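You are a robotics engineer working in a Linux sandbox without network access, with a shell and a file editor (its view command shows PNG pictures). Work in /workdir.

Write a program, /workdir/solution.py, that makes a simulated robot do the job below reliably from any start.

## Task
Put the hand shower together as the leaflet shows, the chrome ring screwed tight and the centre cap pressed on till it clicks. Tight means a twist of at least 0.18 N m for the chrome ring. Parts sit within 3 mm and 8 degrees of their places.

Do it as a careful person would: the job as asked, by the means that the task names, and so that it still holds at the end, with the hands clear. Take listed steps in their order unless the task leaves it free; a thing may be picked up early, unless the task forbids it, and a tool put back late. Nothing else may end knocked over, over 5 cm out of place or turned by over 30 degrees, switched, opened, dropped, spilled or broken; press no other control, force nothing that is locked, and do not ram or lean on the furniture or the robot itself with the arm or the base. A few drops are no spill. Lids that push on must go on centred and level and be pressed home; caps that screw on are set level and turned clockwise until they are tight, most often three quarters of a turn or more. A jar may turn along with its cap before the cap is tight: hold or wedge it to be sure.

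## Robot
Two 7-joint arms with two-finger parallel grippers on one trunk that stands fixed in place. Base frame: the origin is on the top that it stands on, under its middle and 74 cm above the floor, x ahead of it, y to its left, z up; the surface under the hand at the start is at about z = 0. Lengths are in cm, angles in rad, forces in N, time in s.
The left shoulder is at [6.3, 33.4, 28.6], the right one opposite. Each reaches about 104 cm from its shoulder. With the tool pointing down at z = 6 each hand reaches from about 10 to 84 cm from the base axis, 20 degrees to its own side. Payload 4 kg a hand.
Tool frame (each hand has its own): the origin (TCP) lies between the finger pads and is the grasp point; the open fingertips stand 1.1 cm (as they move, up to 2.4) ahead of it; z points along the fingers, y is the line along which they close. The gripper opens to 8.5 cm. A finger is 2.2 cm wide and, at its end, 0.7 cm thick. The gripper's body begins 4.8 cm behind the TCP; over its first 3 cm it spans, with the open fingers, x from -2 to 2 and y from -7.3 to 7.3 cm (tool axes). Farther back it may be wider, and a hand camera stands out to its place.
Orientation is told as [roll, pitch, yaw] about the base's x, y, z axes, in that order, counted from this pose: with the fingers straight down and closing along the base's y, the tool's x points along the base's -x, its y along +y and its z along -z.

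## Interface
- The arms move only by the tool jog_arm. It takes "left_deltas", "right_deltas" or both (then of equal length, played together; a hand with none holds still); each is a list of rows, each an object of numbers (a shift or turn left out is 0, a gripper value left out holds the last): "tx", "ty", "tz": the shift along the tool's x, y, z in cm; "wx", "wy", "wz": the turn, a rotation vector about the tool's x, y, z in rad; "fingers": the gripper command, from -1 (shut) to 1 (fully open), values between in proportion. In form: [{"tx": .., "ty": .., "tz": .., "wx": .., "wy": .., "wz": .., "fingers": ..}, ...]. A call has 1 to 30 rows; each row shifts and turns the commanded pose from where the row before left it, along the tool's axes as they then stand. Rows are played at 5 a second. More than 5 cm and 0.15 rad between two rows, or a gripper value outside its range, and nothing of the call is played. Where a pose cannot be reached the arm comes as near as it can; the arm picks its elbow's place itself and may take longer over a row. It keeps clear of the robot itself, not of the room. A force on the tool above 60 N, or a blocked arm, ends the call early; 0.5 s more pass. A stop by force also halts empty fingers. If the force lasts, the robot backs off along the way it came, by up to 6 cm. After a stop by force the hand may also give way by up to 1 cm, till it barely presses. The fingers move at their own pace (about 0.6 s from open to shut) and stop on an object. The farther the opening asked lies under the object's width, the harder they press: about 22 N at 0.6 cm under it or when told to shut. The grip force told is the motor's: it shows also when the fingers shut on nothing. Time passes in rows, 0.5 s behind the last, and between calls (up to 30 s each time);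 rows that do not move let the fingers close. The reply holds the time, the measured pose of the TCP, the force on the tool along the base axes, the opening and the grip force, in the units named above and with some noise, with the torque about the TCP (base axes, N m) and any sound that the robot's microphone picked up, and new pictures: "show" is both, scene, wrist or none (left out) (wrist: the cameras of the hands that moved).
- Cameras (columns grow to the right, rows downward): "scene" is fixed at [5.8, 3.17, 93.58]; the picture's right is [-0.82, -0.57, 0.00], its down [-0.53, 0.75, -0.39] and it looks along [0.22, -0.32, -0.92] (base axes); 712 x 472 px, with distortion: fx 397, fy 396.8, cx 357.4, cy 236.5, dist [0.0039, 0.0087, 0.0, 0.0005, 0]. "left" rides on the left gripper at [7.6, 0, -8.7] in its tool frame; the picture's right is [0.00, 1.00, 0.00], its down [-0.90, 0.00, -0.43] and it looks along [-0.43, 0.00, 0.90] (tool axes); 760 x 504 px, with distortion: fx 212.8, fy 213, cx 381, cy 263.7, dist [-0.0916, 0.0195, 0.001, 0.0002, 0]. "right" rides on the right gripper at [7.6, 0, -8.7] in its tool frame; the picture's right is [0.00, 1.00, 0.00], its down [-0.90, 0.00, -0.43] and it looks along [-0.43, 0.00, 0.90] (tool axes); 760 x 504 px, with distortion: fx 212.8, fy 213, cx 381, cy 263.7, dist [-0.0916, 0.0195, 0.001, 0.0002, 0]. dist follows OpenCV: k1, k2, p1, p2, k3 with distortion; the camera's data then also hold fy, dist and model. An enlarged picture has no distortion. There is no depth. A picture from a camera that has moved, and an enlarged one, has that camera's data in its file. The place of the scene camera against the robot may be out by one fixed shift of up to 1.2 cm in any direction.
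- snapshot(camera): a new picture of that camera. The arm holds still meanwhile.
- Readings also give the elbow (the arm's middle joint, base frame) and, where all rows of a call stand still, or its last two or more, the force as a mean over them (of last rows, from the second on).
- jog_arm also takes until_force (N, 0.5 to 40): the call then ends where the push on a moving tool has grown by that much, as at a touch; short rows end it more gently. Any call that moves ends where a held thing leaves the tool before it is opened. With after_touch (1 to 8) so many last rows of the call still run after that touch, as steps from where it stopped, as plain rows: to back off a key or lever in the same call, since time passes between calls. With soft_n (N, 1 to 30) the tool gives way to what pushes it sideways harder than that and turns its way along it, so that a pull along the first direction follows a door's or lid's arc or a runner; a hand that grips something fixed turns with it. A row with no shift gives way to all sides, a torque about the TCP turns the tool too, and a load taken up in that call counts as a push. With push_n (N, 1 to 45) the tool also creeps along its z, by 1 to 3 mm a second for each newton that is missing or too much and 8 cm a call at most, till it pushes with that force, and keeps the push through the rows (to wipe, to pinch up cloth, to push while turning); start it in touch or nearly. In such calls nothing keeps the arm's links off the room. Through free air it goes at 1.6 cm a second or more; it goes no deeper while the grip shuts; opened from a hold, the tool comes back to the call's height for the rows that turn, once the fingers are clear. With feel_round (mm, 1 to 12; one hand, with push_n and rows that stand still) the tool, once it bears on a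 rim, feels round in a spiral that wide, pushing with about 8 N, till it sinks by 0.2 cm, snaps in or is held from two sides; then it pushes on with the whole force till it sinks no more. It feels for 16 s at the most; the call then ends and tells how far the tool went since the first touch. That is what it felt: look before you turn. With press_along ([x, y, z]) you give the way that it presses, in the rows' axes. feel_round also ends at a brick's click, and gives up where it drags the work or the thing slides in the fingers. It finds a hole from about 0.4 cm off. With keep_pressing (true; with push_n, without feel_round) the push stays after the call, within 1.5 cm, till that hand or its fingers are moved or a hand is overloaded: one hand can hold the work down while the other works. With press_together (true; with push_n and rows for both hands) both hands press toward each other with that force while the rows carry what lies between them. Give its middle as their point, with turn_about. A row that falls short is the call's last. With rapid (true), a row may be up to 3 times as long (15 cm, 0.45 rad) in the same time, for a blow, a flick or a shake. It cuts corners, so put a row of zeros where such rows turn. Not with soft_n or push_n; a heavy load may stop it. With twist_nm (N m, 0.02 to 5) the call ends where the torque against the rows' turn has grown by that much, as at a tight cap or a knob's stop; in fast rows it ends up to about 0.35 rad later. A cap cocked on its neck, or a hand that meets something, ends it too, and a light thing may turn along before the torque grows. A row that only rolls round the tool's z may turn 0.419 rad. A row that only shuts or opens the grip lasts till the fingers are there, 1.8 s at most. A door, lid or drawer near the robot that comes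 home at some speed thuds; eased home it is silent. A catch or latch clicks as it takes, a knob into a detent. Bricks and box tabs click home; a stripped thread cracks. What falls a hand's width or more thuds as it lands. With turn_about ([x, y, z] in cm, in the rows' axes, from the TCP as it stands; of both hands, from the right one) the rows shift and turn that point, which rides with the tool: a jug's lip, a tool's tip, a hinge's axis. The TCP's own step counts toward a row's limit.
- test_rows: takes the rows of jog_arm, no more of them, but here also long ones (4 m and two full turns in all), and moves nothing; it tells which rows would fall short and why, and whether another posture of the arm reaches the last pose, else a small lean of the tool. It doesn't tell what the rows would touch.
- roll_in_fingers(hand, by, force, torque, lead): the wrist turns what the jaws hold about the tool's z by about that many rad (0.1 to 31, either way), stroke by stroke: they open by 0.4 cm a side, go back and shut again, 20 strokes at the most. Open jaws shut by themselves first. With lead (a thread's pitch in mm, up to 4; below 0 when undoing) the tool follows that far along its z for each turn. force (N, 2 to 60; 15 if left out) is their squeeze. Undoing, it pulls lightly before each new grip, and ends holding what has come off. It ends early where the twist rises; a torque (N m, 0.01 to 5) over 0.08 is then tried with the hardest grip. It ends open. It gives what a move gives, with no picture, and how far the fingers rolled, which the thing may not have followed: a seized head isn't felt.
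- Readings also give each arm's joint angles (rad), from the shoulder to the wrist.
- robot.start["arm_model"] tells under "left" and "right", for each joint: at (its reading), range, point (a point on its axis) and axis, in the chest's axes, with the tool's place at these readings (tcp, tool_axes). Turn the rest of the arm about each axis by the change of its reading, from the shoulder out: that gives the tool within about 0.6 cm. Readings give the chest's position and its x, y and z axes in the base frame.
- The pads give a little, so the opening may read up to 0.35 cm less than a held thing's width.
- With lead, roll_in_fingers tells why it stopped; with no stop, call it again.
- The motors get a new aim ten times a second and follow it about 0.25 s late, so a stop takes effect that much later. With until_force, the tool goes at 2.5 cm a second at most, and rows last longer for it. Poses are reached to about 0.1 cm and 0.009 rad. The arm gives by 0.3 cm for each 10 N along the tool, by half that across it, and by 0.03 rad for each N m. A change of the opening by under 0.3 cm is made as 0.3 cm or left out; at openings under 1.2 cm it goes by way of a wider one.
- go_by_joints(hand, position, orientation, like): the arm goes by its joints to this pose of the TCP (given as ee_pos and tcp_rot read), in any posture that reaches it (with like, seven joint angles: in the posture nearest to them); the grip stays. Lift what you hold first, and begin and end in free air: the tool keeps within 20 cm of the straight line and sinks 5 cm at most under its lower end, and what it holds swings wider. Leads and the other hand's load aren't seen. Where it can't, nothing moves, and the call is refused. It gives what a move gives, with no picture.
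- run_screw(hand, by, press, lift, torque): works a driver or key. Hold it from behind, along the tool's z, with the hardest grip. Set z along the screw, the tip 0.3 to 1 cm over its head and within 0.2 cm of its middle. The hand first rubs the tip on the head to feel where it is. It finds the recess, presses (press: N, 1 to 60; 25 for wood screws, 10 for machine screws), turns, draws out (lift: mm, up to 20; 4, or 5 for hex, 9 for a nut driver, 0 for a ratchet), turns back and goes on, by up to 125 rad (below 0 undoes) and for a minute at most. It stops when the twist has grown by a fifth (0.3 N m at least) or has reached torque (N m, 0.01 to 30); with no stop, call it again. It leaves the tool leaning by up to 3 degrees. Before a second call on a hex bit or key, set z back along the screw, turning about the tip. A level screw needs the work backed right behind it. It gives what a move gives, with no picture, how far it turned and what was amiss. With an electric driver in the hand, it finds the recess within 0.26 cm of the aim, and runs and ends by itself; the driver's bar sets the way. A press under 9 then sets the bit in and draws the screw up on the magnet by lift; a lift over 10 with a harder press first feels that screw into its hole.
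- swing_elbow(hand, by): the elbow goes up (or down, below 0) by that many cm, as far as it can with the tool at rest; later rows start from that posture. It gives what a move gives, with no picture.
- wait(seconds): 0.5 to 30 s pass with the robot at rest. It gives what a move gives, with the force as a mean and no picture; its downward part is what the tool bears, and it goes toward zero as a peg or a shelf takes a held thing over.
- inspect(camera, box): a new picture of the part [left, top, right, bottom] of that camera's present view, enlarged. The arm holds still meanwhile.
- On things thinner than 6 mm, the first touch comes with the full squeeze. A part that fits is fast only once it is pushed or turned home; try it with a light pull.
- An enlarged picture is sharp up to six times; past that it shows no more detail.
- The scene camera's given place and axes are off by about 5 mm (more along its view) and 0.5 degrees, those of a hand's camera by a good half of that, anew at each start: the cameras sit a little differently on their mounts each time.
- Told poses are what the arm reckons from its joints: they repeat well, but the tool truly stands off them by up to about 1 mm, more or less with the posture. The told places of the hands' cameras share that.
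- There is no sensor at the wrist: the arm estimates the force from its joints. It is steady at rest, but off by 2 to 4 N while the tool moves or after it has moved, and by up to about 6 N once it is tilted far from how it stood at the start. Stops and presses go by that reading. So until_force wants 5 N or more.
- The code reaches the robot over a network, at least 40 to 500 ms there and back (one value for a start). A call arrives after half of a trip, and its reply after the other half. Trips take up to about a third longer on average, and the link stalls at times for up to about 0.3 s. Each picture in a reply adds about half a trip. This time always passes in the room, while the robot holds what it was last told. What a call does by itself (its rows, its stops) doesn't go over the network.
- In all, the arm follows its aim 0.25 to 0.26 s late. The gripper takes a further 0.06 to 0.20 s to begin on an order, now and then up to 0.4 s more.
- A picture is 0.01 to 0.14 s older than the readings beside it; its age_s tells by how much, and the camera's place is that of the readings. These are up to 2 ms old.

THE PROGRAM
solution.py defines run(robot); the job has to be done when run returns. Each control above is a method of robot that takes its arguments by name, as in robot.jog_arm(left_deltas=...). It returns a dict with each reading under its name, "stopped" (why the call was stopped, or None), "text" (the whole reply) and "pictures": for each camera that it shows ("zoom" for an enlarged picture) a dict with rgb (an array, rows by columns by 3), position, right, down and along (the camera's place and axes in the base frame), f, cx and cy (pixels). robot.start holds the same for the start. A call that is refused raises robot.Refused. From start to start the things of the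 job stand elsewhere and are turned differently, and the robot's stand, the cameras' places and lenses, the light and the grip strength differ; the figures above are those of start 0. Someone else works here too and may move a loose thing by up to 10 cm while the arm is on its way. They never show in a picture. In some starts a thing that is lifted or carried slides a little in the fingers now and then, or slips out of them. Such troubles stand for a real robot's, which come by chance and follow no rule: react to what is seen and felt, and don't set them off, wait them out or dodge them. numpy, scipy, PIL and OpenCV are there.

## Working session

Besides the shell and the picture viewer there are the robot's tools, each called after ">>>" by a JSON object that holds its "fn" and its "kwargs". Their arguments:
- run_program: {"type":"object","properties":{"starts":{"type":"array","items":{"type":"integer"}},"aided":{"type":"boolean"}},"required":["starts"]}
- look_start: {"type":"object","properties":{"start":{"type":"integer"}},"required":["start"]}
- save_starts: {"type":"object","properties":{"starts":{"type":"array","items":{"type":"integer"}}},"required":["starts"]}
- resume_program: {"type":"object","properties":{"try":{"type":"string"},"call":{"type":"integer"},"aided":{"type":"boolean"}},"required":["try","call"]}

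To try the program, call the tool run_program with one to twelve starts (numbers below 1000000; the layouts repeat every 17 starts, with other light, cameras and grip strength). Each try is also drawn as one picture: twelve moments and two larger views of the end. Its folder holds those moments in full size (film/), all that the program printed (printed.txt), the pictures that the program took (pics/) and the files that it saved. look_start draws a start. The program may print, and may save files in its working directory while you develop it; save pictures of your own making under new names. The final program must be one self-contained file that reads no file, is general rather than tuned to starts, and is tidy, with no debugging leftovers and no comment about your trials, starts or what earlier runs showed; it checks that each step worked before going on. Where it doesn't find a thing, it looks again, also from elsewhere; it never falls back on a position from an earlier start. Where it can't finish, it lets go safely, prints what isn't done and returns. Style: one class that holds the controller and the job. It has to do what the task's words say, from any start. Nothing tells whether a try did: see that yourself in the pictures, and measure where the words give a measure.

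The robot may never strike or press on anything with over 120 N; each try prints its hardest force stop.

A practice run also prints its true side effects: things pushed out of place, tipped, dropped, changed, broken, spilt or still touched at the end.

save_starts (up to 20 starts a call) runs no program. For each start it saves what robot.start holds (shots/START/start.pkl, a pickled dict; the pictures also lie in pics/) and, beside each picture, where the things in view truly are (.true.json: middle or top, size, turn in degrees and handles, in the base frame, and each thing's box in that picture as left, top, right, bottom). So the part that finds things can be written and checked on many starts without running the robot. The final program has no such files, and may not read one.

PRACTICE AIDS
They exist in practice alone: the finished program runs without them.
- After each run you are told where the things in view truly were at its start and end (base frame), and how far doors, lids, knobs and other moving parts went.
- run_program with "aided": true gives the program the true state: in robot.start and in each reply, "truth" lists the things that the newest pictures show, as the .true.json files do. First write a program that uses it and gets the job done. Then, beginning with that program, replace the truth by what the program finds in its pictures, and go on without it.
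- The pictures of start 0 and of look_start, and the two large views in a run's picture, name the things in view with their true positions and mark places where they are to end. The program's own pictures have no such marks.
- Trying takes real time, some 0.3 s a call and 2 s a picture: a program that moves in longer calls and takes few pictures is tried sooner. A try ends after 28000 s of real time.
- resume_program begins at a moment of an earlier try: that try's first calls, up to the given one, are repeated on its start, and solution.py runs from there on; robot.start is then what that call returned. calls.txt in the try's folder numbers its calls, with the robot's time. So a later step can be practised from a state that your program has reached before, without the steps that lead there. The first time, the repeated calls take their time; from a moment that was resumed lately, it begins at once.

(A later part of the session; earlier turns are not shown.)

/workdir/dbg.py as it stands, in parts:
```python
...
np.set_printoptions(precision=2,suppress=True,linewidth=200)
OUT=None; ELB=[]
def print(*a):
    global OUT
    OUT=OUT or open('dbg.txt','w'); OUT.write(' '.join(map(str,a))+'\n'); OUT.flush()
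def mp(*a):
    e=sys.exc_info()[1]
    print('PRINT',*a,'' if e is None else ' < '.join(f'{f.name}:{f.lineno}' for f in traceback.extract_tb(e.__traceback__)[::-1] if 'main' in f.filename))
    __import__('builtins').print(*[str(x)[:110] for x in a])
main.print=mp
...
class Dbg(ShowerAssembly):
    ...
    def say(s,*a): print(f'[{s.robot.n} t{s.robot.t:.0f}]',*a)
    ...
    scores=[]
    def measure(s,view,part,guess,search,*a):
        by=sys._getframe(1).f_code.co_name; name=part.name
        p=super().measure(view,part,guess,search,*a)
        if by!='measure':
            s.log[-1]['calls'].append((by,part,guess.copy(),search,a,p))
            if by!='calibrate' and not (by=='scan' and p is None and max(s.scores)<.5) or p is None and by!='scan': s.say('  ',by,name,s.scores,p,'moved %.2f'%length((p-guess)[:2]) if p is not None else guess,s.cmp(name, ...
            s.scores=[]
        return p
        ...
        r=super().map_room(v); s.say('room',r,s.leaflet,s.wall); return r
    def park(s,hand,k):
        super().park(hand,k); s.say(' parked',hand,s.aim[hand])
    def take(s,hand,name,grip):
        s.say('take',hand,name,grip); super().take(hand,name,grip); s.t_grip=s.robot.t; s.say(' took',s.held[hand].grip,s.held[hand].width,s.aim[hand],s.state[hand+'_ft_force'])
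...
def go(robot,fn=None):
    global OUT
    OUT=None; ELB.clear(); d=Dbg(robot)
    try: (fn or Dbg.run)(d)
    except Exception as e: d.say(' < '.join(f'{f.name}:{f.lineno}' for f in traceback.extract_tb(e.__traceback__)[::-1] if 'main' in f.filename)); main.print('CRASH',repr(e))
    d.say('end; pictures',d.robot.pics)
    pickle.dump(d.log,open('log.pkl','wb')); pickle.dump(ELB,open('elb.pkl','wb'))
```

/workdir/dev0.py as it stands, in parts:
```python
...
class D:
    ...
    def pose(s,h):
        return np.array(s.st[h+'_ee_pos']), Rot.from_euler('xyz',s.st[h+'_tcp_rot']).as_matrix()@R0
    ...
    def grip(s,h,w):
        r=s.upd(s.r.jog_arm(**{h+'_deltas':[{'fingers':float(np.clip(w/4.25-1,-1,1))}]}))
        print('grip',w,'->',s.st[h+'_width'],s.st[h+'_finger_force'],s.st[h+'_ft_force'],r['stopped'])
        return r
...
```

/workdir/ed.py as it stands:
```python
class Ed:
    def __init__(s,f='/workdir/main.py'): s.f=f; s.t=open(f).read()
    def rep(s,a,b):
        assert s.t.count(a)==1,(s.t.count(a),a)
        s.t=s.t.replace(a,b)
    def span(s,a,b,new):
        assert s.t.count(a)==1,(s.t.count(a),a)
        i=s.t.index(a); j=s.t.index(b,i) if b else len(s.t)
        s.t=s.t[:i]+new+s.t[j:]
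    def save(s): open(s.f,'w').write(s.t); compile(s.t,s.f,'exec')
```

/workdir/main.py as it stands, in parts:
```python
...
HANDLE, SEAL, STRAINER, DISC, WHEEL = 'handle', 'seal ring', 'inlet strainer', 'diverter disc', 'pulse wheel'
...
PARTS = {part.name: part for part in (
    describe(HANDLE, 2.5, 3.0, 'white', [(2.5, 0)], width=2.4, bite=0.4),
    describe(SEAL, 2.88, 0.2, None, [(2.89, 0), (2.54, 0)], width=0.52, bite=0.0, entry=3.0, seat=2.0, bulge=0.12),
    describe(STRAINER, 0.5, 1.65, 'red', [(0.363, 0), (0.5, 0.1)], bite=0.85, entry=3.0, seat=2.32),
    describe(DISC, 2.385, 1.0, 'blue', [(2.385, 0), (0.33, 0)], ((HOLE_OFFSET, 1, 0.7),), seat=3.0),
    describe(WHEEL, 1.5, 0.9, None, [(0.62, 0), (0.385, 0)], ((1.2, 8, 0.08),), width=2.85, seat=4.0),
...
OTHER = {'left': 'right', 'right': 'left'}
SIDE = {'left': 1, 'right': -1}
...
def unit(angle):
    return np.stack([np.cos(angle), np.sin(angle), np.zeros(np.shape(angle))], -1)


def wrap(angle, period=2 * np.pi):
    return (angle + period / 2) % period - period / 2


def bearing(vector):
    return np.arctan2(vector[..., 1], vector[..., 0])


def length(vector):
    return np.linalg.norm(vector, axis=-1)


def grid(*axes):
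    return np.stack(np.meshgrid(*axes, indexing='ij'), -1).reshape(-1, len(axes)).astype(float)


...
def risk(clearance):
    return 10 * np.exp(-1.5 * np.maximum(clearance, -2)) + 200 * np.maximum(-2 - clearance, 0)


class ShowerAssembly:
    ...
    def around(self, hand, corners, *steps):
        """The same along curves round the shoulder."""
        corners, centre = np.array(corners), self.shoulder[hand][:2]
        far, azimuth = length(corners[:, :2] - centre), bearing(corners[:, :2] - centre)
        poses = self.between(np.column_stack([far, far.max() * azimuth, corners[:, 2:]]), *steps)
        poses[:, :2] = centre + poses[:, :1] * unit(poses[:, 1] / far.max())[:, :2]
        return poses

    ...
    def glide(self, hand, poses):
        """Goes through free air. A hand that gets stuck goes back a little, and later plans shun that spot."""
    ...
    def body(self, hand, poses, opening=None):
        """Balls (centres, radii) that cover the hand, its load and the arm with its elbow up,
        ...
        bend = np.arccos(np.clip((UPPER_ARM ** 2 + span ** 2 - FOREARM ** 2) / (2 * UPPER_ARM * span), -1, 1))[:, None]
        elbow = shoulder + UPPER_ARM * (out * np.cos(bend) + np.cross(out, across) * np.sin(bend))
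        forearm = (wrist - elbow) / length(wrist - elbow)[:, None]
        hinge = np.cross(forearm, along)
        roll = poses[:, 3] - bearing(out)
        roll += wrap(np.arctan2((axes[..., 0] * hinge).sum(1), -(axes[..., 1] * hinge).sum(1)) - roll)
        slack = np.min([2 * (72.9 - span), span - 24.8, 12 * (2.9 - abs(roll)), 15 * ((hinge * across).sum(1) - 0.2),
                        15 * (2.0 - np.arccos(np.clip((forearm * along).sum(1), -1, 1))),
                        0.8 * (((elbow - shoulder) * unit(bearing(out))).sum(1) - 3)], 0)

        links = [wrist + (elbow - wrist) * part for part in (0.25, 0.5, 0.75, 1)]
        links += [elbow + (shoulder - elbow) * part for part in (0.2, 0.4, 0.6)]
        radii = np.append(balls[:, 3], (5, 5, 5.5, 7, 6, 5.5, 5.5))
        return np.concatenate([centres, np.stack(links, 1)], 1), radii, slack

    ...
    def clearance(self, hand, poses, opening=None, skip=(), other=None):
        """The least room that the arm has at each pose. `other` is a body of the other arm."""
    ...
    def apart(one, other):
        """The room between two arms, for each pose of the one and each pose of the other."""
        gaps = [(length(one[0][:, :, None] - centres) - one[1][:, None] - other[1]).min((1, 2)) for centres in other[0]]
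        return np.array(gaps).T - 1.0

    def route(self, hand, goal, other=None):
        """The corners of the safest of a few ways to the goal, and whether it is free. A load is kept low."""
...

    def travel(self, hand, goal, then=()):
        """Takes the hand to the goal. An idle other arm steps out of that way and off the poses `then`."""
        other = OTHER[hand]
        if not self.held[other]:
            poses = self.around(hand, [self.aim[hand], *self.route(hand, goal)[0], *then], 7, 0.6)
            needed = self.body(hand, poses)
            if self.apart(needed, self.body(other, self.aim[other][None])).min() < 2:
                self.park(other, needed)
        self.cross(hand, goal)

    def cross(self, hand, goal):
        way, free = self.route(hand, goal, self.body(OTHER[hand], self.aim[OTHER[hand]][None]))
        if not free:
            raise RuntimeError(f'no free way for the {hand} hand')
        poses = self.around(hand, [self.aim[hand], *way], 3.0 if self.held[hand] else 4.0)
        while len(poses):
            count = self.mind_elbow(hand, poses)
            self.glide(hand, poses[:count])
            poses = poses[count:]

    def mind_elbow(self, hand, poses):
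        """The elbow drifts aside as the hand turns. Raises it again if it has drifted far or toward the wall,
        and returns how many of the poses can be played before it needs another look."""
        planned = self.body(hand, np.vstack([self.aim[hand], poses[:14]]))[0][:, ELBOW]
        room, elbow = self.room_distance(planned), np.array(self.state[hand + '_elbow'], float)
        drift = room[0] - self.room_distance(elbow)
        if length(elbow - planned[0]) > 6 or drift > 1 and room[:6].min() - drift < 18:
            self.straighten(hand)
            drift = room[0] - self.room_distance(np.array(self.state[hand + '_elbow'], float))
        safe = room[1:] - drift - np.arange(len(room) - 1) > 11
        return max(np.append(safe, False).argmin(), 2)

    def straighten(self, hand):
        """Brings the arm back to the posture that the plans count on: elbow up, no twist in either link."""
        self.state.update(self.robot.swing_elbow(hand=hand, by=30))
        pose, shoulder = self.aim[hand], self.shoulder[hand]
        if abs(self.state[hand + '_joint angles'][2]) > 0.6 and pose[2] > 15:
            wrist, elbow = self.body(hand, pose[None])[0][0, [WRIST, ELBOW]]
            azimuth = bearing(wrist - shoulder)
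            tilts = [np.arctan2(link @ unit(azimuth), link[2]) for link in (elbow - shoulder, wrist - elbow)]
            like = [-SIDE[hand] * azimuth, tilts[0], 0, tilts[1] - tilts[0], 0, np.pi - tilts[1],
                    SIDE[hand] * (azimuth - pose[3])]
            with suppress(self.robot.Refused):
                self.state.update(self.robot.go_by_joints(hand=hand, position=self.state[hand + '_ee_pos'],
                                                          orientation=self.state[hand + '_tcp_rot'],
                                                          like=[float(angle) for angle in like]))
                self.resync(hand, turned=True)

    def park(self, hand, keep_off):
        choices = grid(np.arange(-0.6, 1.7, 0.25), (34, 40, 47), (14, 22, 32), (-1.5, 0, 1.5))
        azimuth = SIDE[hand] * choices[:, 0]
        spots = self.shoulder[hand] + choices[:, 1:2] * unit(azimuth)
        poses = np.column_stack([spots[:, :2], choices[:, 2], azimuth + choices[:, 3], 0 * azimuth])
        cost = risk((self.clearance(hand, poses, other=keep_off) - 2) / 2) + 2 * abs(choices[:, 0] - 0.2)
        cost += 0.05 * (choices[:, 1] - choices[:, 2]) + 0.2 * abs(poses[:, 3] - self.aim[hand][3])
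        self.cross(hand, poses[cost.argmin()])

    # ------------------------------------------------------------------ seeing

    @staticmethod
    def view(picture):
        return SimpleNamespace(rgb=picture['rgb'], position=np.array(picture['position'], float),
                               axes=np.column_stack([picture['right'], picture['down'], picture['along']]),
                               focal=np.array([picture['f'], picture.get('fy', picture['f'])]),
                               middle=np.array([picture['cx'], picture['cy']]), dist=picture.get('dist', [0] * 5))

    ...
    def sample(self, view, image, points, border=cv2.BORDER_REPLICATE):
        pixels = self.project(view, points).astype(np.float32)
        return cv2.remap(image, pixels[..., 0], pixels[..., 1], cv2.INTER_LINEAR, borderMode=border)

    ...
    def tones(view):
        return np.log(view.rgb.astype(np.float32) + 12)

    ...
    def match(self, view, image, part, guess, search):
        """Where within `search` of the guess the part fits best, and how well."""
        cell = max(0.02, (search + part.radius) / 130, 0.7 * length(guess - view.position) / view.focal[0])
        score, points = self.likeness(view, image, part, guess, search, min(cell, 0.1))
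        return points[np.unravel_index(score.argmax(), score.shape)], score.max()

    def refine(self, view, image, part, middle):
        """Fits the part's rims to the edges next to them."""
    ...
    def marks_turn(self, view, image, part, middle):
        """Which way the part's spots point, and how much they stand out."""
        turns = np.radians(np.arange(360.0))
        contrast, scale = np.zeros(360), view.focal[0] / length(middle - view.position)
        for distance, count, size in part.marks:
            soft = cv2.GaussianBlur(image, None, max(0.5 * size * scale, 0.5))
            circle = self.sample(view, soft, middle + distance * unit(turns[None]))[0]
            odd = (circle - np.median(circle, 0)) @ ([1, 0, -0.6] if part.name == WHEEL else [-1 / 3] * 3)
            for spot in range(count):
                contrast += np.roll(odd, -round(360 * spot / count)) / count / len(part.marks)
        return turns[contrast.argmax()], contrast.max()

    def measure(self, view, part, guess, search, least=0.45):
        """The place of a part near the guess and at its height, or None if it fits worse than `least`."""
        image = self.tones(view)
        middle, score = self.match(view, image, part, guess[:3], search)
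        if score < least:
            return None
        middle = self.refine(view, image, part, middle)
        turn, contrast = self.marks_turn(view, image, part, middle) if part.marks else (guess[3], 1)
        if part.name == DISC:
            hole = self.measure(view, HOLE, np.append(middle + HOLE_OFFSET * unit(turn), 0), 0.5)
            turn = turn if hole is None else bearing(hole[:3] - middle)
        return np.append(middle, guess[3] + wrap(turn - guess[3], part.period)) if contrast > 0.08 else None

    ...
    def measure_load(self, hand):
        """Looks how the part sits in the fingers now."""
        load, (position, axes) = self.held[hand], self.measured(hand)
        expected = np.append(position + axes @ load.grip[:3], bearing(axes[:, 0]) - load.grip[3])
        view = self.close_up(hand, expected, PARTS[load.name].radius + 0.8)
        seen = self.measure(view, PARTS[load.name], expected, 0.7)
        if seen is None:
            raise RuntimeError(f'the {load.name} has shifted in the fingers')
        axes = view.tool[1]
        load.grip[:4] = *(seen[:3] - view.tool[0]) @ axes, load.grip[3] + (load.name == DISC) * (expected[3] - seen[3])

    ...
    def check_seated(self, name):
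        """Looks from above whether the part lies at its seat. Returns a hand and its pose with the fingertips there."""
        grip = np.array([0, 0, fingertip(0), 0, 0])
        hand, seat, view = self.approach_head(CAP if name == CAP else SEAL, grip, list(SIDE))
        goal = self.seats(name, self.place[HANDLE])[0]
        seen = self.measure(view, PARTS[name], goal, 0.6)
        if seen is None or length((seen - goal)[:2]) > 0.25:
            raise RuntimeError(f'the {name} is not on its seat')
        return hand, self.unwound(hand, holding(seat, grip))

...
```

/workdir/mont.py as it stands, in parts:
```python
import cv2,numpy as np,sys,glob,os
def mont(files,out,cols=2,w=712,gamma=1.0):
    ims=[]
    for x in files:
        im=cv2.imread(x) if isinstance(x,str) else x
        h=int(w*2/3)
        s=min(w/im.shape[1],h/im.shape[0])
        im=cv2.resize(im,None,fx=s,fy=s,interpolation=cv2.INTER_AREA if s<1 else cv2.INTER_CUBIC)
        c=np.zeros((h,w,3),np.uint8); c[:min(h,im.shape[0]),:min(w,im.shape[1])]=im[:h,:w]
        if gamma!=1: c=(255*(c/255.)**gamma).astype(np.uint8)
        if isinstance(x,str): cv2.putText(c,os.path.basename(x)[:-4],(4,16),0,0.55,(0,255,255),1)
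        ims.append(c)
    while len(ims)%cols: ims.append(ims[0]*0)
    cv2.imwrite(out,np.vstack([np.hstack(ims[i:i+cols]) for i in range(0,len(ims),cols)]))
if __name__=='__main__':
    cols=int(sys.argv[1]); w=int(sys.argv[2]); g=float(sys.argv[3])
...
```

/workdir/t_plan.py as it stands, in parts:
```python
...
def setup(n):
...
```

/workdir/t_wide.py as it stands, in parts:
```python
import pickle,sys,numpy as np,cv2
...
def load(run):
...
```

```bash
cd /workdir && f(){ sed 's/  */ /g' | cut -c1-${1:-200}; }; grep -h 'SLIP\|TEXT' runs/033_*/dbg.txt | f 300| head -20; echo; grep -h straighten runs/033_*/dbg.txt | f | awk 'NR%8==0' | head -14; echo; grep -B8 -m1 'PRINT' runs/033_start0/dbg.txt | f; echo;  grep -B6 -m1 'PRINT' runs/033_start3/dbg.txt | f; echo; grep -h 'TURNS after \(diverter\|spray\|nozzle\|chrome\)' runs/033_*/dbg.txt | f | cut -d']' -f2-
```

```text
[224 t330] SLIP spray chamber [ 19.87 -12.64 8.46 -2.24 0. ] since grip 4.4 s
[266 t383] SLIP nozzle plate [ 27.93 -15.97 12.71 -1.02 0. ] since grip 5.2 s
[99 t157] SLIP handle [ 16.7 -26.9 5.61 1.53 -0.3 ] since grip 1.6 s
[96 t120] SLIP seal ring [16.92 10.86 6.16 1.31 0. ] since grip 0.8 s
[107 t130] SLIP handle [ 23.04 -15.49 5.29 -2.16 0. ] since grip 1.3 s

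[89 t130] straighten right 6.9 -> 0.6 q3 0.70 -> 0.01 dt 4.6 calls 2 [0. 0. 0.]
[41 t36] straighten left 6.8 -> 4.3 q3 0.42 -> 0.28 dt 1.6 calls 1 [0.03 0.01 0.01]
[155 t212] straighten left 6.4 -> 3.8 q3 -0.36 -> -0.20 dt 1.3 calls 1 [-0.04 -0.02 -0.04]
[21 t19] straighten right 7.9 -> 0.3 q3 0.79 -> 0.04 dt 7.3 calls 2 [0. 0. 0.]
[105 t167] straighten left 9.7 -> 4.6 q3 0.62 -> 0.32 dt 1.7 calls 1 [-0.02 0. -0.03]
[195 t327] straighten left 9.1 -> 7.1 q3 -0.51 -> -0.39 dt 1.3 calls 1 [ 0.06 -0.05 -0.01]
[48 t58] straighten left 6.2 -> 2.0 q3 0.68 -> 0.26 dt 2.2 calls 1 [-0.06 0.02 0.07]
[216 t318] straighten right 9.2 -> 2.5 q3 -0.54 -> -0.12 dt 1.7 calls 1 [ 0.02 -0.03 0.04]
[179 t241] straighten right 9.8 -> 3.5 q3 0.61 -> 0.25 dt 1.6 calls 1 [ 0.04 0.07 -0.07]
[32 t33] straighten left 7.0 -> 4.3 q3 -0.46 -> -0.27 dt 1.2 calls 1 [-0.01 0.05 0.02]
[148 t181] straighten right 9.4 -> 2.7 q3 0.55 -> 0.19 dt 1.7 calls 1 [ 0.01 -0.02 0.02]
[65 t69] straighten right 11.4 -> 5.7 q3 -0.78 -> -0.41 dt 1.5 calls 1 [ 0.1 -0.05 -0.06]
[355 t465] straighten right 6.5 -> 3.6 q3 0.65 -> 0.40 dt 1.3 calls 1 [0.08 0.16 0.01]

 [191] STOPPED stopped in row 3 (right hand): it sank and bears again, or is held from two sides; the commanded pose is now the measured one
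[191 t316] press 8 [ 31.93 -15.92 5.26 0.26 0. ] [2.2, -0.1, 0.7] [0.13, 0.32, -0.05] 4.81
[196 t321] locate_head handle [1.0] [ 31.99 -15.85 4. 5.76] moved 0.08 err [ 0.05 0.05 1. -0.99] tilt 0
[196 t321] check_seated diverter disc [0.96, 0.32] [ 32. -15.86 4. 3.04] moved 0.01 err [ 0.1 0.04 0. -155. ] tilt 0
[196 t321] TURNS after diverter disc handle 151.0 {'disc': -2} z 3.5 tilt 0
[196 t321] === fit pulse wheel
[196 t321] take right pulse wheel [0. 0. 1.61 5.89 0. ]
[199 t326] sight pulse wheel [0.87] None [27.41 5.16 0.9 0.26] 
PRINT Mishap: the pulse wheel is no longer where it was seen. sight:860 < take:871 < pick_up:891 < bring:1074 < fit:1080 < insist:1115

[94 t136] lower to 2.94 got 2.90 [-2.5, -0.2, 0.7] 
[96 t138] took [ 7.55 0. -0.17 0. 0. ] 2.28 [ 18.97 -15.27 2.84 -1.68 0. ] [-1.6, -0.2, 0.5]
[97 t139] set_down left [ 32. -12. 3. 5.76]
[99 t146] lower to 2.53 got 2.83 [-1.9, -0.7, -0.5] TOUCH
[102 t150] === fit seal ring
[102 t150] take right seal ring [0. 2.6 2.28 1.31 0. ]
PRINT Mishap: no free way for the left hand. cross:367 < park:409 < travel:361 < take:867 < pick_up:891 < bring:1074 < fit:1080 < insist:1115

 TURNS after diverter disc handle 151.0 {'disc': -2} z 3.5 tilt 0
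 TURNS after diverter disc handle -58.0 {'disc': -1} z 3.5 tilt 0
 TURNS after spray chamber handle -57.0 {'disc': -2, 'chamber': -2} z 4.7 tilt 0
 TURNS after diverter disc handle -31.0 {'disc': -1} z 3.5 tilt 0
 TURNS after spray chamber handle -31.0 {'disc': 0, 'chamber': 0} z 4.7 tilt 0
 TURNS after nozzle plate handle -31.0 {'disc': 0, 'chamber': 1, 'plate': 1} z 5.6 tilt 0
 TURNS after chrome ring handle -30.0 {'disc': 0, 'chamber': 0, 'plate': 1} z 4.2 tilt 0
 TURNS after diverter disc handle 151.0 {'disc': 0} z 3.5 tilt 0
 TURNS after diverter disc handle 152.0 {'disc': 0} z 3.5 tilt 0
 TURNS after spray chamber handle 152.0 {'disc': 0, 'chamber': -1} z 4.7 tilt 0
 TURNS after nozzle plate handle 152.0 {'disc': 0, 'chamber': -1, 'plate': -1} z 5.6 tilt 0
 TURNS after chrome ring handle 150.0 {'disc': 0, 'chamber': -1, 'plate': -1} z 4.2 tilt 0
 TURNS after diverter disc handle -170.0 {'disc': 1} z 3.5 tilt 0
 TURNS after spray chamber handle -172.0 {'disc': 1, 'chamber': 2} z 4.7 tilt 0
 TURNS after nozzle plate handle -172.0 {'disc': 1, 'chamber': 3, 'plate': 3} z 5.6 tilt 0
 TURNS after chrome ring handle -174.0 {'disc': 0, 'chamber': 3, 'plate': 4} z 4.2 tilt 0
 TURNS after diverter disc handle -151.0 {'disc': 0} z 3.5 tilt 0
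 TURNS after spray chamber handle -148.0 {'disc': 0, 'chamber': -3} z 4.7 tilt 0
 TURNS after nozzle plate handle -148.0 {'disc': 0, 'chamber': -3, 'plate': -3} z 5.6 tilt 0
 TURNS after chrome ring handle -151.0 {'disc': 0, 'chamber': -4, 'plate': -3} z 4.2 tilt 0
```

```bash
cd /workdir && f(){ sed 's/  */ /g' | cut -c1-${1:-200}; }; grep  'PRINT\|parked\|took\|overlook\|room' runs/033_start3/dbg.txt | f 170 | tail -32 | head -24; python3 - <<'E'
from t_wide import *
L=[e for e in load('033_start0') if e.by.startswith('sight') and e.calls and e.calls[0][1].name==WHEEL][:2]
M=[e for e in load('033_start8') if e.by.startswith('sight') and e.calls and e.calls[0][1].name==WHEEL][:3]
P=load('033_start11'); P=[e for e in P if e.n>266]
print([(e.n,e.by) for e in P[:14]])
mont([e.rgb[...,::-1] for e in L+M+P[:4]],'v/a.png',3,600)
E
grep -A14 'SLIP nozzle' runs/033_start11/dbg.txt | f
```

```text
[0 t0] room 4.0072556 (array([52.9, 4.3, 0. ]), np.float64(0.7800000000000025)) [63.5 0.79]
[3 t6] overlook (46, 0) left [50.25 -0.07 29.33 -3.14 0. ]
[19 t14] parked left [50.13 16.88 32. -1.85 -0. ]
[21 t20] overlook (20, 0) right [23.7 2.11 29.49 3.67 0. ]
[27 t28] parked right [ 35.2 -69.82 32. 0.6 -0. ]
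[29 t32] overlook [ 18.09 -23.12 3. 0. ] left [ 21.8 -21.06 29.33 -2.62 0. ]
[54 t67] parked left [43.55 19.28 32. 1.15 -0. ]
[83 t112] parked right [ 25.18 -75.9 32. 0.35 -0. ]
[85 t118] overlook [ 18.09 -23.12 3. 4.61] left [ 20.27 -19.48 29.33 -2.09 0. ]
[89 t122] overlook [ 18.12 -22.72 3. 0. ] left [ 18.19 -18.47 29.33 -1.57 0. ]
[96 t138] took [ 7.55 0. -0.17 0. 0. ] 2.28 [ 18.97 -15.27 2.84 -1.68 0. ] [-1.6, -0.2, 0.5]
PRINT Mishap: no free way for the left hand. cross:367 < park:409 < travel:361 < take:867 < pick_up:891 < bring:1074 < fit:1080 < insist:1115
PRINT Mishap: no free way for the left hand. cross:367 < park:409 < travel:361 < take:867 < pick_up:891 < bring:1074 < fit:1080 < insist:1115
PRINT Mishap: no free way for the left hand. cross:367 < park:409 < travel:361 < take:867 < pick_up:891 < bring:1074 < fit:1080 < insist:1115
PRINT Mishap: no free way for the left hand. cross:367 < park:409 < travel:361 < take:867 < pick_up:891 < bring:1074 < fit:1080 < insist:1115
[114 t168] parked left [45.78 29.01 32. -1.6 0. ]
[125 t185] took [0. 2.6 2.29 1.31 0. ] 0.56 [18.64 16.25 3.58 1.31 0. ] [-0.3, -1.8, -0.4]
[152 t221] took [0. 0. 1.67 1.05 0. ] 0.95 [36.96 7.37 3.33 1.05 0. ] [-1.5, -1.8, -0.6]
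[176 t252] took [ 0.01 0. 1.37 3.93 -0.15] 4.79 [ 9.51 20.51 2.4 -1.24 -0.15] [-0.1, -1.2, -0.2]
[198 t286] took [-0.05 0. 1.27 2.09 0. ] 4.79 [36.15 0.14 2.26 -1.05 0. ] [-1.5, -0.6, 0.0]
[214 t313] parked left [50.13 16.88 32. -0.35 -0. ]
[225 t329] took [0.06 0. 1.61 2.75 0. ] 2.84 [34.11 26.43 2.51 2.43 0. ] [-0.7, -1.1, -0.9]
PRINT Mishap: no free way for the left hand. cross:367 < park:409 < travel:361 < approach_head:949 < put_on:970 < bring:1075 < fit:1080 < insist:1115
PRINT Mishap: no free way for the left hand. cross:367 < park:409 < travel:361 < set_down:914 < free_hands:1105 < insist:1113
[(271, 'find/scan'), (272, 'scan/close_up'), (274, 'find/scan'), (275, 'scan/close_up'), (276, 'scan/close_up'), (279, 'find/scan'), (280, 'scan/close_up'), (284, 'find/scan'), (285, 'scan/close_up'), (291, 'find/scan'), (294, 'find/scan'), (296, 'find/scan'), (299, 'find/scan'), (300, 'scan/close_up')]
[266 t383] SLIP nozzle plate [ 27.93 -15.97 12.71 -1.02 0. ] since grip 5.2 s
PRINT Mishap: the nozzle plate slipped out of the fingers. check_load:904 < follow:194 < glide:202 < move:216 < put_on:972 < bring:1075 < fit:1080 < insist:1115
[266 t383] free_hands {'nozzle plate': ([27.5, -22.5, 0.3], 180, 15.0)}
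[268 t385] find ['nozzle plate']
[270 t388] overlook [ 27.93 -15.97 12.71 -1.02 0. ] left [ 25.79 -12.3 29.34 -1.05 0. ]
[272 t388] scan nozzle plate [0.98, 0.99, 0.98] None [ 27.6 -22.34 1.55 0. ] 
[273 t391] overlook (46, 0) left [43.86 3.67 29.34 -1.05 0. ]
[275 t391] scan nozzle plate [0.9, 0.98, 0.98] None [ 27.44 -22.53 0.45 0. ] 
[278 t397] overlook (20, 0) left [24.25 0.02 29.34 -3.14 0. ]
[280 t397] scan nozzle plate [0.88, 0.9, 0.88] None [ 27.2 -21.85 1.55 0. ] 
[283 t403] overlook (28, -44) right [ 28.03 -56.72 26.87 1.57 0.3 ]
[285 t403] scan nozzle plate [0.93, 0.98, 0.98] None [ 27.47 -22.53 0.45 0. ] 
[287 t410] parked left [45.55 38.99 32. -1.35 0. ]
[290 t421] overlook (28, 40) right [28.21 27.4 26.81 1.57 0.3 ]
[293 t428] overlook (58, -34) right [ 54.37 -36.13 29.43 0.52 0. ]
```

View /workdir/v/a.png

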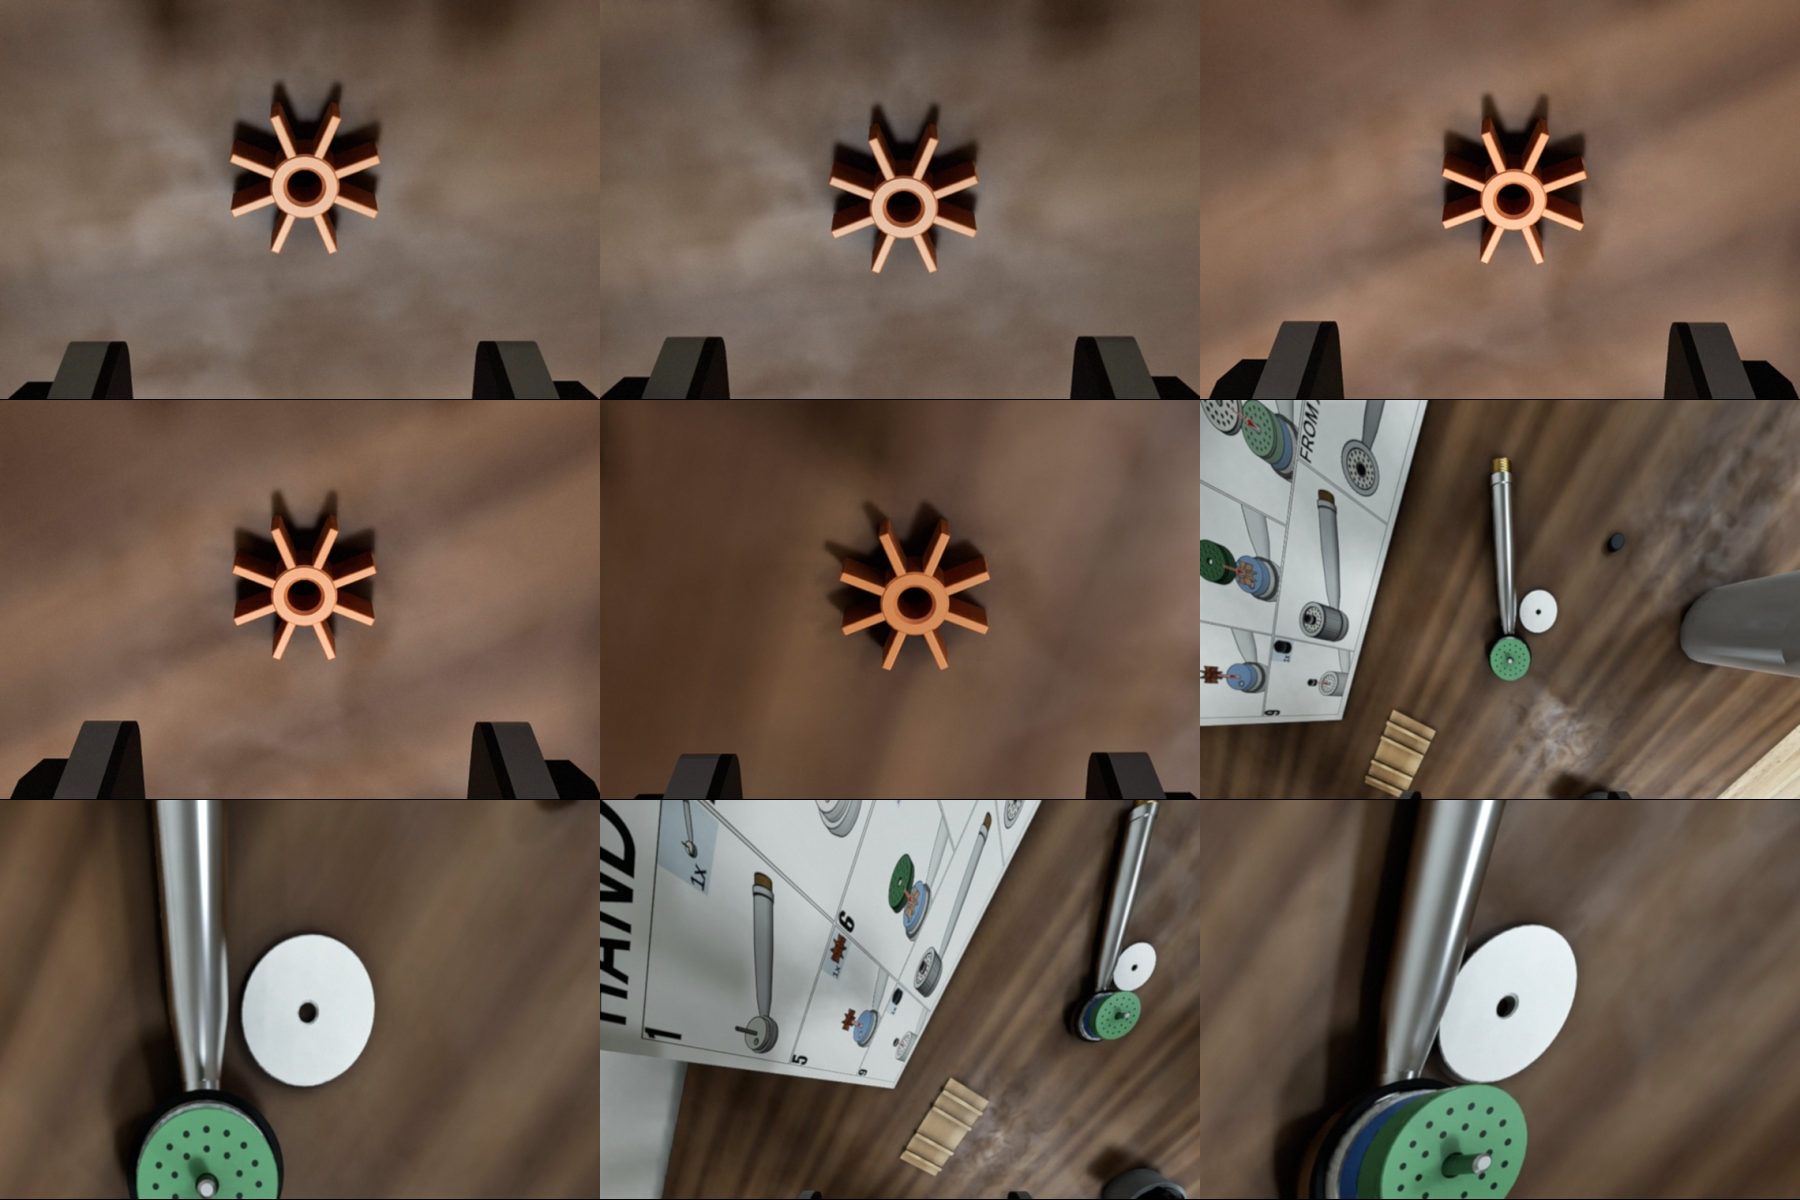

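```bash
cd /workdir && cat > t_wheel.py <<'E'
from t_wide import *
import glob
A=ShowerAssembly.__new__(ShowerAssembly)
W={'r':[1,0,0],'r.2':[1,0,-.2],'r.6':[1,0,-.6],'rg':[.5,.5,0]}
res={k:[] for k in W}
for d in sorted(glob.glob('runs/03[03]_*')):
    L=load(d[5:])
    for e in L:
        for by,part,guess,search,a,p in e.calls:
            if part.name==WHEEL and WHEEL in e.T:
                im=A.tones(e); m,sc=A.match(e,im,part,guess[:3],search)
                t=e.T[WHEEL]
                if sc<.5 or length((m-t['centre'])[:2])>.8: continue
                m=A.refine(e,im,part,m); turns=np.radians(np.arange(360.)); scale=e.focal[0]/length(m-e.position)
                circle=A.sample(e,cv2.GaussianBlur(im,None,max(.04*scale,.5)),m+1.2*unit(turns[None]))[0]
                for k,w in W.items():
                    odd=(circle-np.median(circle,0))@w; c=sum(np.roll(odd,-45*i) for i in range(8))/8
                    res[k].append((by,c.max(),np.degrees(wrap(turns[c.argmax()]-np.radians(t['yaw']),np.pi/4))))
for k,r in res.items():
    for by in sorted({x[0] for x in r}):
        a=np.array([x[1:] for x in r if x[0]==by]); print(k,by,len(a),'min contrast %.2f med %.2f'%(a[:,0].min(),np.median(a[:,0])),'max err %.0f'%abs(a[:,1]).max())
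E
python3 t_wheel.py; cat > t_tmp.py <<'E'
from t_plan import *
np.set_printoptions(precision=2,suppress=True,linewidth=200)
A=setup(3); A.place[HANDLE]=np.array([32,-12,3,5.76])
E=pickle.load(open('runs/033_start3/elb.pkl','rb'))
for n in (102,226):
    for h in SIDE: A.aim[h]=[e for e in E if e[0]==h and e[1]<=n][-1][2]
    print(A.aim)
    goal=np.array([18.64,16.25,10.58,1.31,0]) if n==102 else np.array([30,-19,13,1.3,0])
    poses=A.around('right',[A.aim['right'],*A.route('right',goal)[0]],7,.6); need=A.body('right',poses)
    def cross(hand,goal):
        o=A.body('right',A.aim['right'][None]); way,free=A.route(hand,goal,o); P=A.around(hand,[A.aim[hand],*way],2.5,.2)
        print('goal',goal,free,way); print(A.clearance(hand,P,other=o),A.body(hand,P)[2],A.clearance(hand,P),sep='\n')
    A.cross=cross; A.park('left',need)
E
python3 t_tmp.py
```

```text
r check_seated 11 min contrast 1.09 med 1.23 max err 1
r measure_load 11 min contrast 0.13 med 0.25 max err 4
r scan 33 min contrast 0.69 med 1.05 max err 1
r sight 32 min contrast 0.59 med 0.74 max err 1
r.2 check_seated 11 min contrast 1.09 med 1.25 max err 1
r.2 measure_load 11 min contrast 0.16 med 0.21 max err 3
r.2 scan 33 min contrast 0.45 med 0.83 max err 1
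r.2 sight 32 min contrast 0.40 med 0.54 max err 1
r.6 check_seated 11 min contrast 1.08 med 1.24 max err 1
r.6 measure_load 11 min contrast 0.13 med 0.25 max err 1
r.6 scan 33 min contrast -0.03 med 0.52 max err 6
r.6 sight 32 min contrast -0.05 med 0.29 max err 1
rg check_seated 11 min contrast 0.76 med 0.89 max err 1
rg measure_load 11 min contrast 0.11 med 0.18 max err 4
rg scan 33 min contrast 0.84 med 1.02 max err 1
rg sight 32 min contrast 0.59 med 0.82 max err 1
{'left': array([25.51, -8.25,  9.88, -0.52,  0.  ]), 'right': array([ 25.18, -75.9 ,  32.  ,   0.35,  -0.  ])}
goal [45.78 29.01 32.   -1.6  -0.  ] True [array([25.51, -8.25, 32.  , -0.52,  0.  ]), array([45.78, 29.01, 32.  , -1.6 ,  0.  ]), array([45.78, 29.01, 32.  , -1.6 , -0.  ])]
[5.5  5.63 5.76 5.88 6.   6.1  6.19 6.26 6.32 6.32 6.35 6.38 6.42 6.45 6.49 6.52 6.55 6.59 6.62 6.66 6.69 6.64 6.42 6.19 5.69 4.23 3.38 3.38 3.38 3.38]
[ 8.13  8.79  9.4   9.96 10.47 10.83 10.21  9.71  8.91  8.91  8.96  8.89  8.66  8.44  8.21  7.99  7.77  7.54  7.32  7.09  6.87  6.64  6.42  6.19  5.97  5.74  5.52  5.29  5.07  5.07]
[5.5  5.63 5.76 5.88 6.   6.1  6.19 6.26 6.32 6.32 6.35 6.38 6.42 6.45 6.49 6.52 6.55 6.59 6.62 6.66 6.69 6.64 6.42 6.19 5.69 4.23 3.38 3.38 3.38 3.38]
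{'left': array([50.13, 16.88, 32.  , -0.35, -0.  ]), 'right': array([34.11, 26.43,  5.01,  2.43,  0.  ])}
goal [ 3.29 66.89 14.    3.15  0.  ] False [array([50.13, 16.88, 20.  , -0.35,  0.  ]), array([17.34, 51.89, 20.  ,  2.1 ,  0.  ]), array([ 3.29, 66.89, 14.  ,  3.15,  0.  ])]
[ 3.19  1.99  0.79 -0.41 -1.61 -1.61 -2.91 -4.07 -3.96 -1.93 -2.61 -2.77 -3.6  -4.67 -5.56 -6.25 -6.76 -7.09 -7.24 -7.2  -6.99 -6.62 -6.07 -5.37 -4.53 -3.53 -2.41 -1.16 -0.74 -1.43 -2.13 -2.84 -3.57
 -4.31 -4.31 -3.23 -2.17 -1.13 -0.1   0.91  1.9   2.87  3.82  4.29  4.73  5.31  6.02  6.48  6.48]
[ 9.75 10.82 11.03 10.63 10.17 10.17 10.07  9.98  9.89  9.8   9.71  9.63  9.2   8.62  8.04  7.46  6.87  6.27  5.67  5.06  4.45  3.83  3.2   2.57  1.93  1.28  0.61 -0.06 -0.74 -1.43 -2.13 -2.84 -3.57
 -4.31 -4.31 -3.23 -2.17 -1.13 -0.1   0.91  1.9   2.87  3.82  4.74  5.65  6.54  6.95  6.88  6.88]
[ 3.19  1.99  0.79 -0.41 -1.61 -1.61 -2.91 -4.07 -3.96 -1.93 -2.61 -2.77 -3.6  -4.67 -5.56 -6.25 -6.76 -7.09 -7.24 -7.2  -6.99 -6.62 -6.07 -5.37 -4.53 -3.53 -2.41 -1.16 -0.74 -1.43 -2.13 -2.84 -3.57
 -4.31 -4.31 -3.23 -2.17 -1.13 -0.1   0.91  1.9   2.87  3.82  4.29  4.73  5.31  6.02  6.48  6.48]
```

```bash
cd /workdir && cat > e1.py <<'E'
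from ed import Ed
e=Ed()
e.rep("([1, 0, -0.6] if part.name == WHEEL","([1, 0, -0.1] if part.name == WHEEL")
e.rep("0.8 * (((elbow - shoulder) * unit(bearing(out))).sum(1) - 3)], 0)","np.maximum(((elbow - shoulder) * unit(bearing(out))).sum(1) - 4, 1.8)], 0)")
e.span("    def travel(self","    def mind_elbow(self",'''    def travel(self, hand, goal, then=()):
        """Takes the hand to the goal. An idle other arm steps out of that way and off the poses `then`."""
        other = OTHER[hand]
        if not self.held[other]:
            poses = self.around(hand, [self.aim[hand], *self.route(hand, goal)[0], *then], 7, 0.6)
            needed = self.body(hand, poses)
            if self.apart(needed, self.body(other, self.aim[other][None])).min() < 2:
                any(self.cross(other, pose) for pose in self.parking(other, needed))
        if not self.cross(hand, goal):
            raise RuntimeError(f'no free way for the {hand} hand')

    def cross(self, hand, goal):
        """Goes to the goal if there is a free way past the other arm, and tells whether there is."""
        way, free = self.route(hand, goal, self.body(OTHER[hand], self.aim[OTHER[hand]][None]))
        poses = self.around(hand, [self.aim[hand], *way], 3.0 if self.held[hand] else 4.0)
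        while free and len(poses):
            count = self.mind_elbow(hand, poses)
            self.glide(hand, poses[:count])
            poses = poses[count:]
        return free

''')
e.span("    def park(self","    # ------------------------------------------------------------------ seeing",'''    def parking(self, hand, keep_off):
        """Poses in which an idle arm is out of the way, one for each direction from its shoulder, best first."""
        outward = np.arange(-0.6, 1.7, 0.25)
        turn, far, height, heading = grid(outward, (30, 38, 47), (14, 22, 32), (-1.5, 0, 1.5)).T
        spots = self.shoulder[hand] + far[:, None] * unit(SIDE[hand] * turn)
        poses = np.column_stack([spots[:, :2], height, SIDE[hand] * turn + heading, 0 * turn])
        cost = risk((self.clearance(hand, poses, other=keep_off) - 2) / 2) + 2 * abs(turn - 0.4)
        cost += 0.05 * (far - height) + 0.2 * abs(poses[:, 3] - self.aim[hand][3]) + self.random.random(len(poses))
        order = np.argsort(cost)
        return poses[order[np.sort(np.unique(turn[order], return_index=True)[1])]]

''')
e.span("        self.state.update(self.robot.swing_elbow(hand=hand, by=30))","            wrist, elbow = self.body(hand, pose[None])",'''        pose, shoulder = self.aim[hand], self.shoulder[hand]
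        bearable = np.pi if pose[2] > 15 else 0.05 * pose[2]  # more twist would swing the hand near the table
        if abs(self.state[hand + '_joint angles'][2]) > min(bearable, 0.6):
            self.state.update(self.robot.swing_elbow(hand=hand, by=30))
        if 0.08 < abs(self.state[hand + '_joint angles'][2]) < bearable:
''')
e.rep("def measure(self, view, part, guess, search, least=0.45):","def measure(self, view, part, guess, search, least=0.45, marks=True):")
e.rep("if part.marks else (guess[3], 1)\n        if part.name == DISC:","if marks and part.marks else (guess[3], 1)\n        if marks and part.name == DISC:")
e.rep("seen = self.measure(view, PARTS[name], goal, 0.6)","seen = self.measure(view, PARTS[name], goal, 0.6, marks=False)")
e.rep("seen = self.measure(view, PARTS[load.name], expected, 0.7)","seen = self.measure(view, PARTS[load.name], expected, 0.7, marks=load.name == DISC)")
e.rep("load.grip[3] + (load.name == DISC) * (expected[3] - seen[3])","load.grip[3] + expected[3] - seen[3]")
e.save()
e=Ed('/workdir/dbg.py')
e.span("    def park(s,hand,k):","    def take(s","""    def parking(s,hand,k):
        for p in super().parking(hand,k): s.say(' parking',hand,p); yield p
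""")
e.rep("def measure(s,view,part,guess,search,*a):","def measure(s,view,part,guess,search,*a,**k):")
e.rep("p=super().measure(view,part,guess,search,*a)","p=super().measure(view,part,guess,search,*a,**k)")
e.rep("    e=sys.exc_info()[1]\n","    e=sys.exc_info()[1]\n    if CUR: CUR.append(0); pickle.dump({k:v for k,v in vars(CUR[0]).items() if k not in('robot','log','state')}|{'state':{k:v for k,v in CUR[0].state.items() if k!='pictures'}},open(f'mishap{len(CUR)-1}.pkl','wb'))\n")
e.rep("OUT=None; ELB=[]","OUT=None; ELB=[]; CUR=[]")
e.rep("d=Dbg(robot)","d=Dbg(robot); CUR[:]=[d]")
e.save()
E
python3 e1.py; cat > rep.py <<'E'
import sys,glob,re
for d in sorted(glob.glob(f'/workdir/runs/{sys.argv[1]}_*'),key=lambda d:int(d.split('start')[1])):
    L=open(d+'/dbg.txt').read().split('\n'); print('---',d.split('/')[-1],L[-2])
    last=None
    for i,l in enumerate(L):
        show='PRINT' in l or 'SLIP' in l or 'TEXT' in l or ('free_hands' in l and '{}' not in l) or 'blocked' in l or 'force' in l and 'STOPPED' in l
        m=re.search(r'elbow.*room ([\d.]+)',l)
        if m and float(m.group(1))<8.5: show=True
        m=re.search(r'load change \[(.*)\]',l)
        if m and max(abs(float(x)) for x in m.group(1).split())>.2: show=True; l=L[i-1]+' | '+l
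        m=re.search(r'measure_load.*tilt (\d+)',l)
        if m and int(m.group(1))>2: show=True
        if 'TURNS after centre' in l and max(abs(int(x)) for x in re.findall(r"': (-?\d+)",l))>3: show=True
        l=re.sub(r'\s+',' ',l); l=re.sub(r' < (fit|insist):.*','',l)
        if show and l!=last: print(l[:200]); last=l
E
grep -B3 -A3 'met something' runs/033_start8/dbg.txt | sed 's/  */ /g' | cut -c1-200;  grep -A3 'SLIP handle' runs/033_*/dbg.txt | grep -v PRINT| sed 's/  */ /g' | cut -c1-200
```

```text
[79 t83] take left handle [ 7.5 0. -0.16 0. 0. ]
[80 t92] parked right [ 52.47 -40.02 32. 1.35 -0. ]
[84 t98] lower to 2.94 got 4.19 [0.6, -0.2, -0.6] TOUCH
PRINT Mishap: the fingers met something on the way down to the handle. take:879 < pick_up:891 < arrange_handle:1060 < insist:1115
[84 t98] free_hands {}
[88 t102] find ['handle']
[90 t106] overlook [ 16.74 -17.24 4.19 0.94 0. ] left [ 14.57 -20.88 29.35 1.05 0. ]
runs/033_start16/dbg.txt:[99 t157] SLIP handle [ 16.7 -26.9 5.61 1.53 -0.3 ] since grip 1.6 s
runs/033_start16/dbg.txt-[99 t157] free_hands {}
runs/033_start16/dbg.txt-[103 t162] find ['handle']
--
runs/033_start8/dbg.txt:[107 t130] SLIP handle [ 23.04 -15.49 5.29 -2.16 0. ] since grip 1.3 s
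runs/033_start8/dbg.txt-[107 t130] free_hands {}
runs/033_start8/dbg.txt-[111 t133] find ['handle']
```

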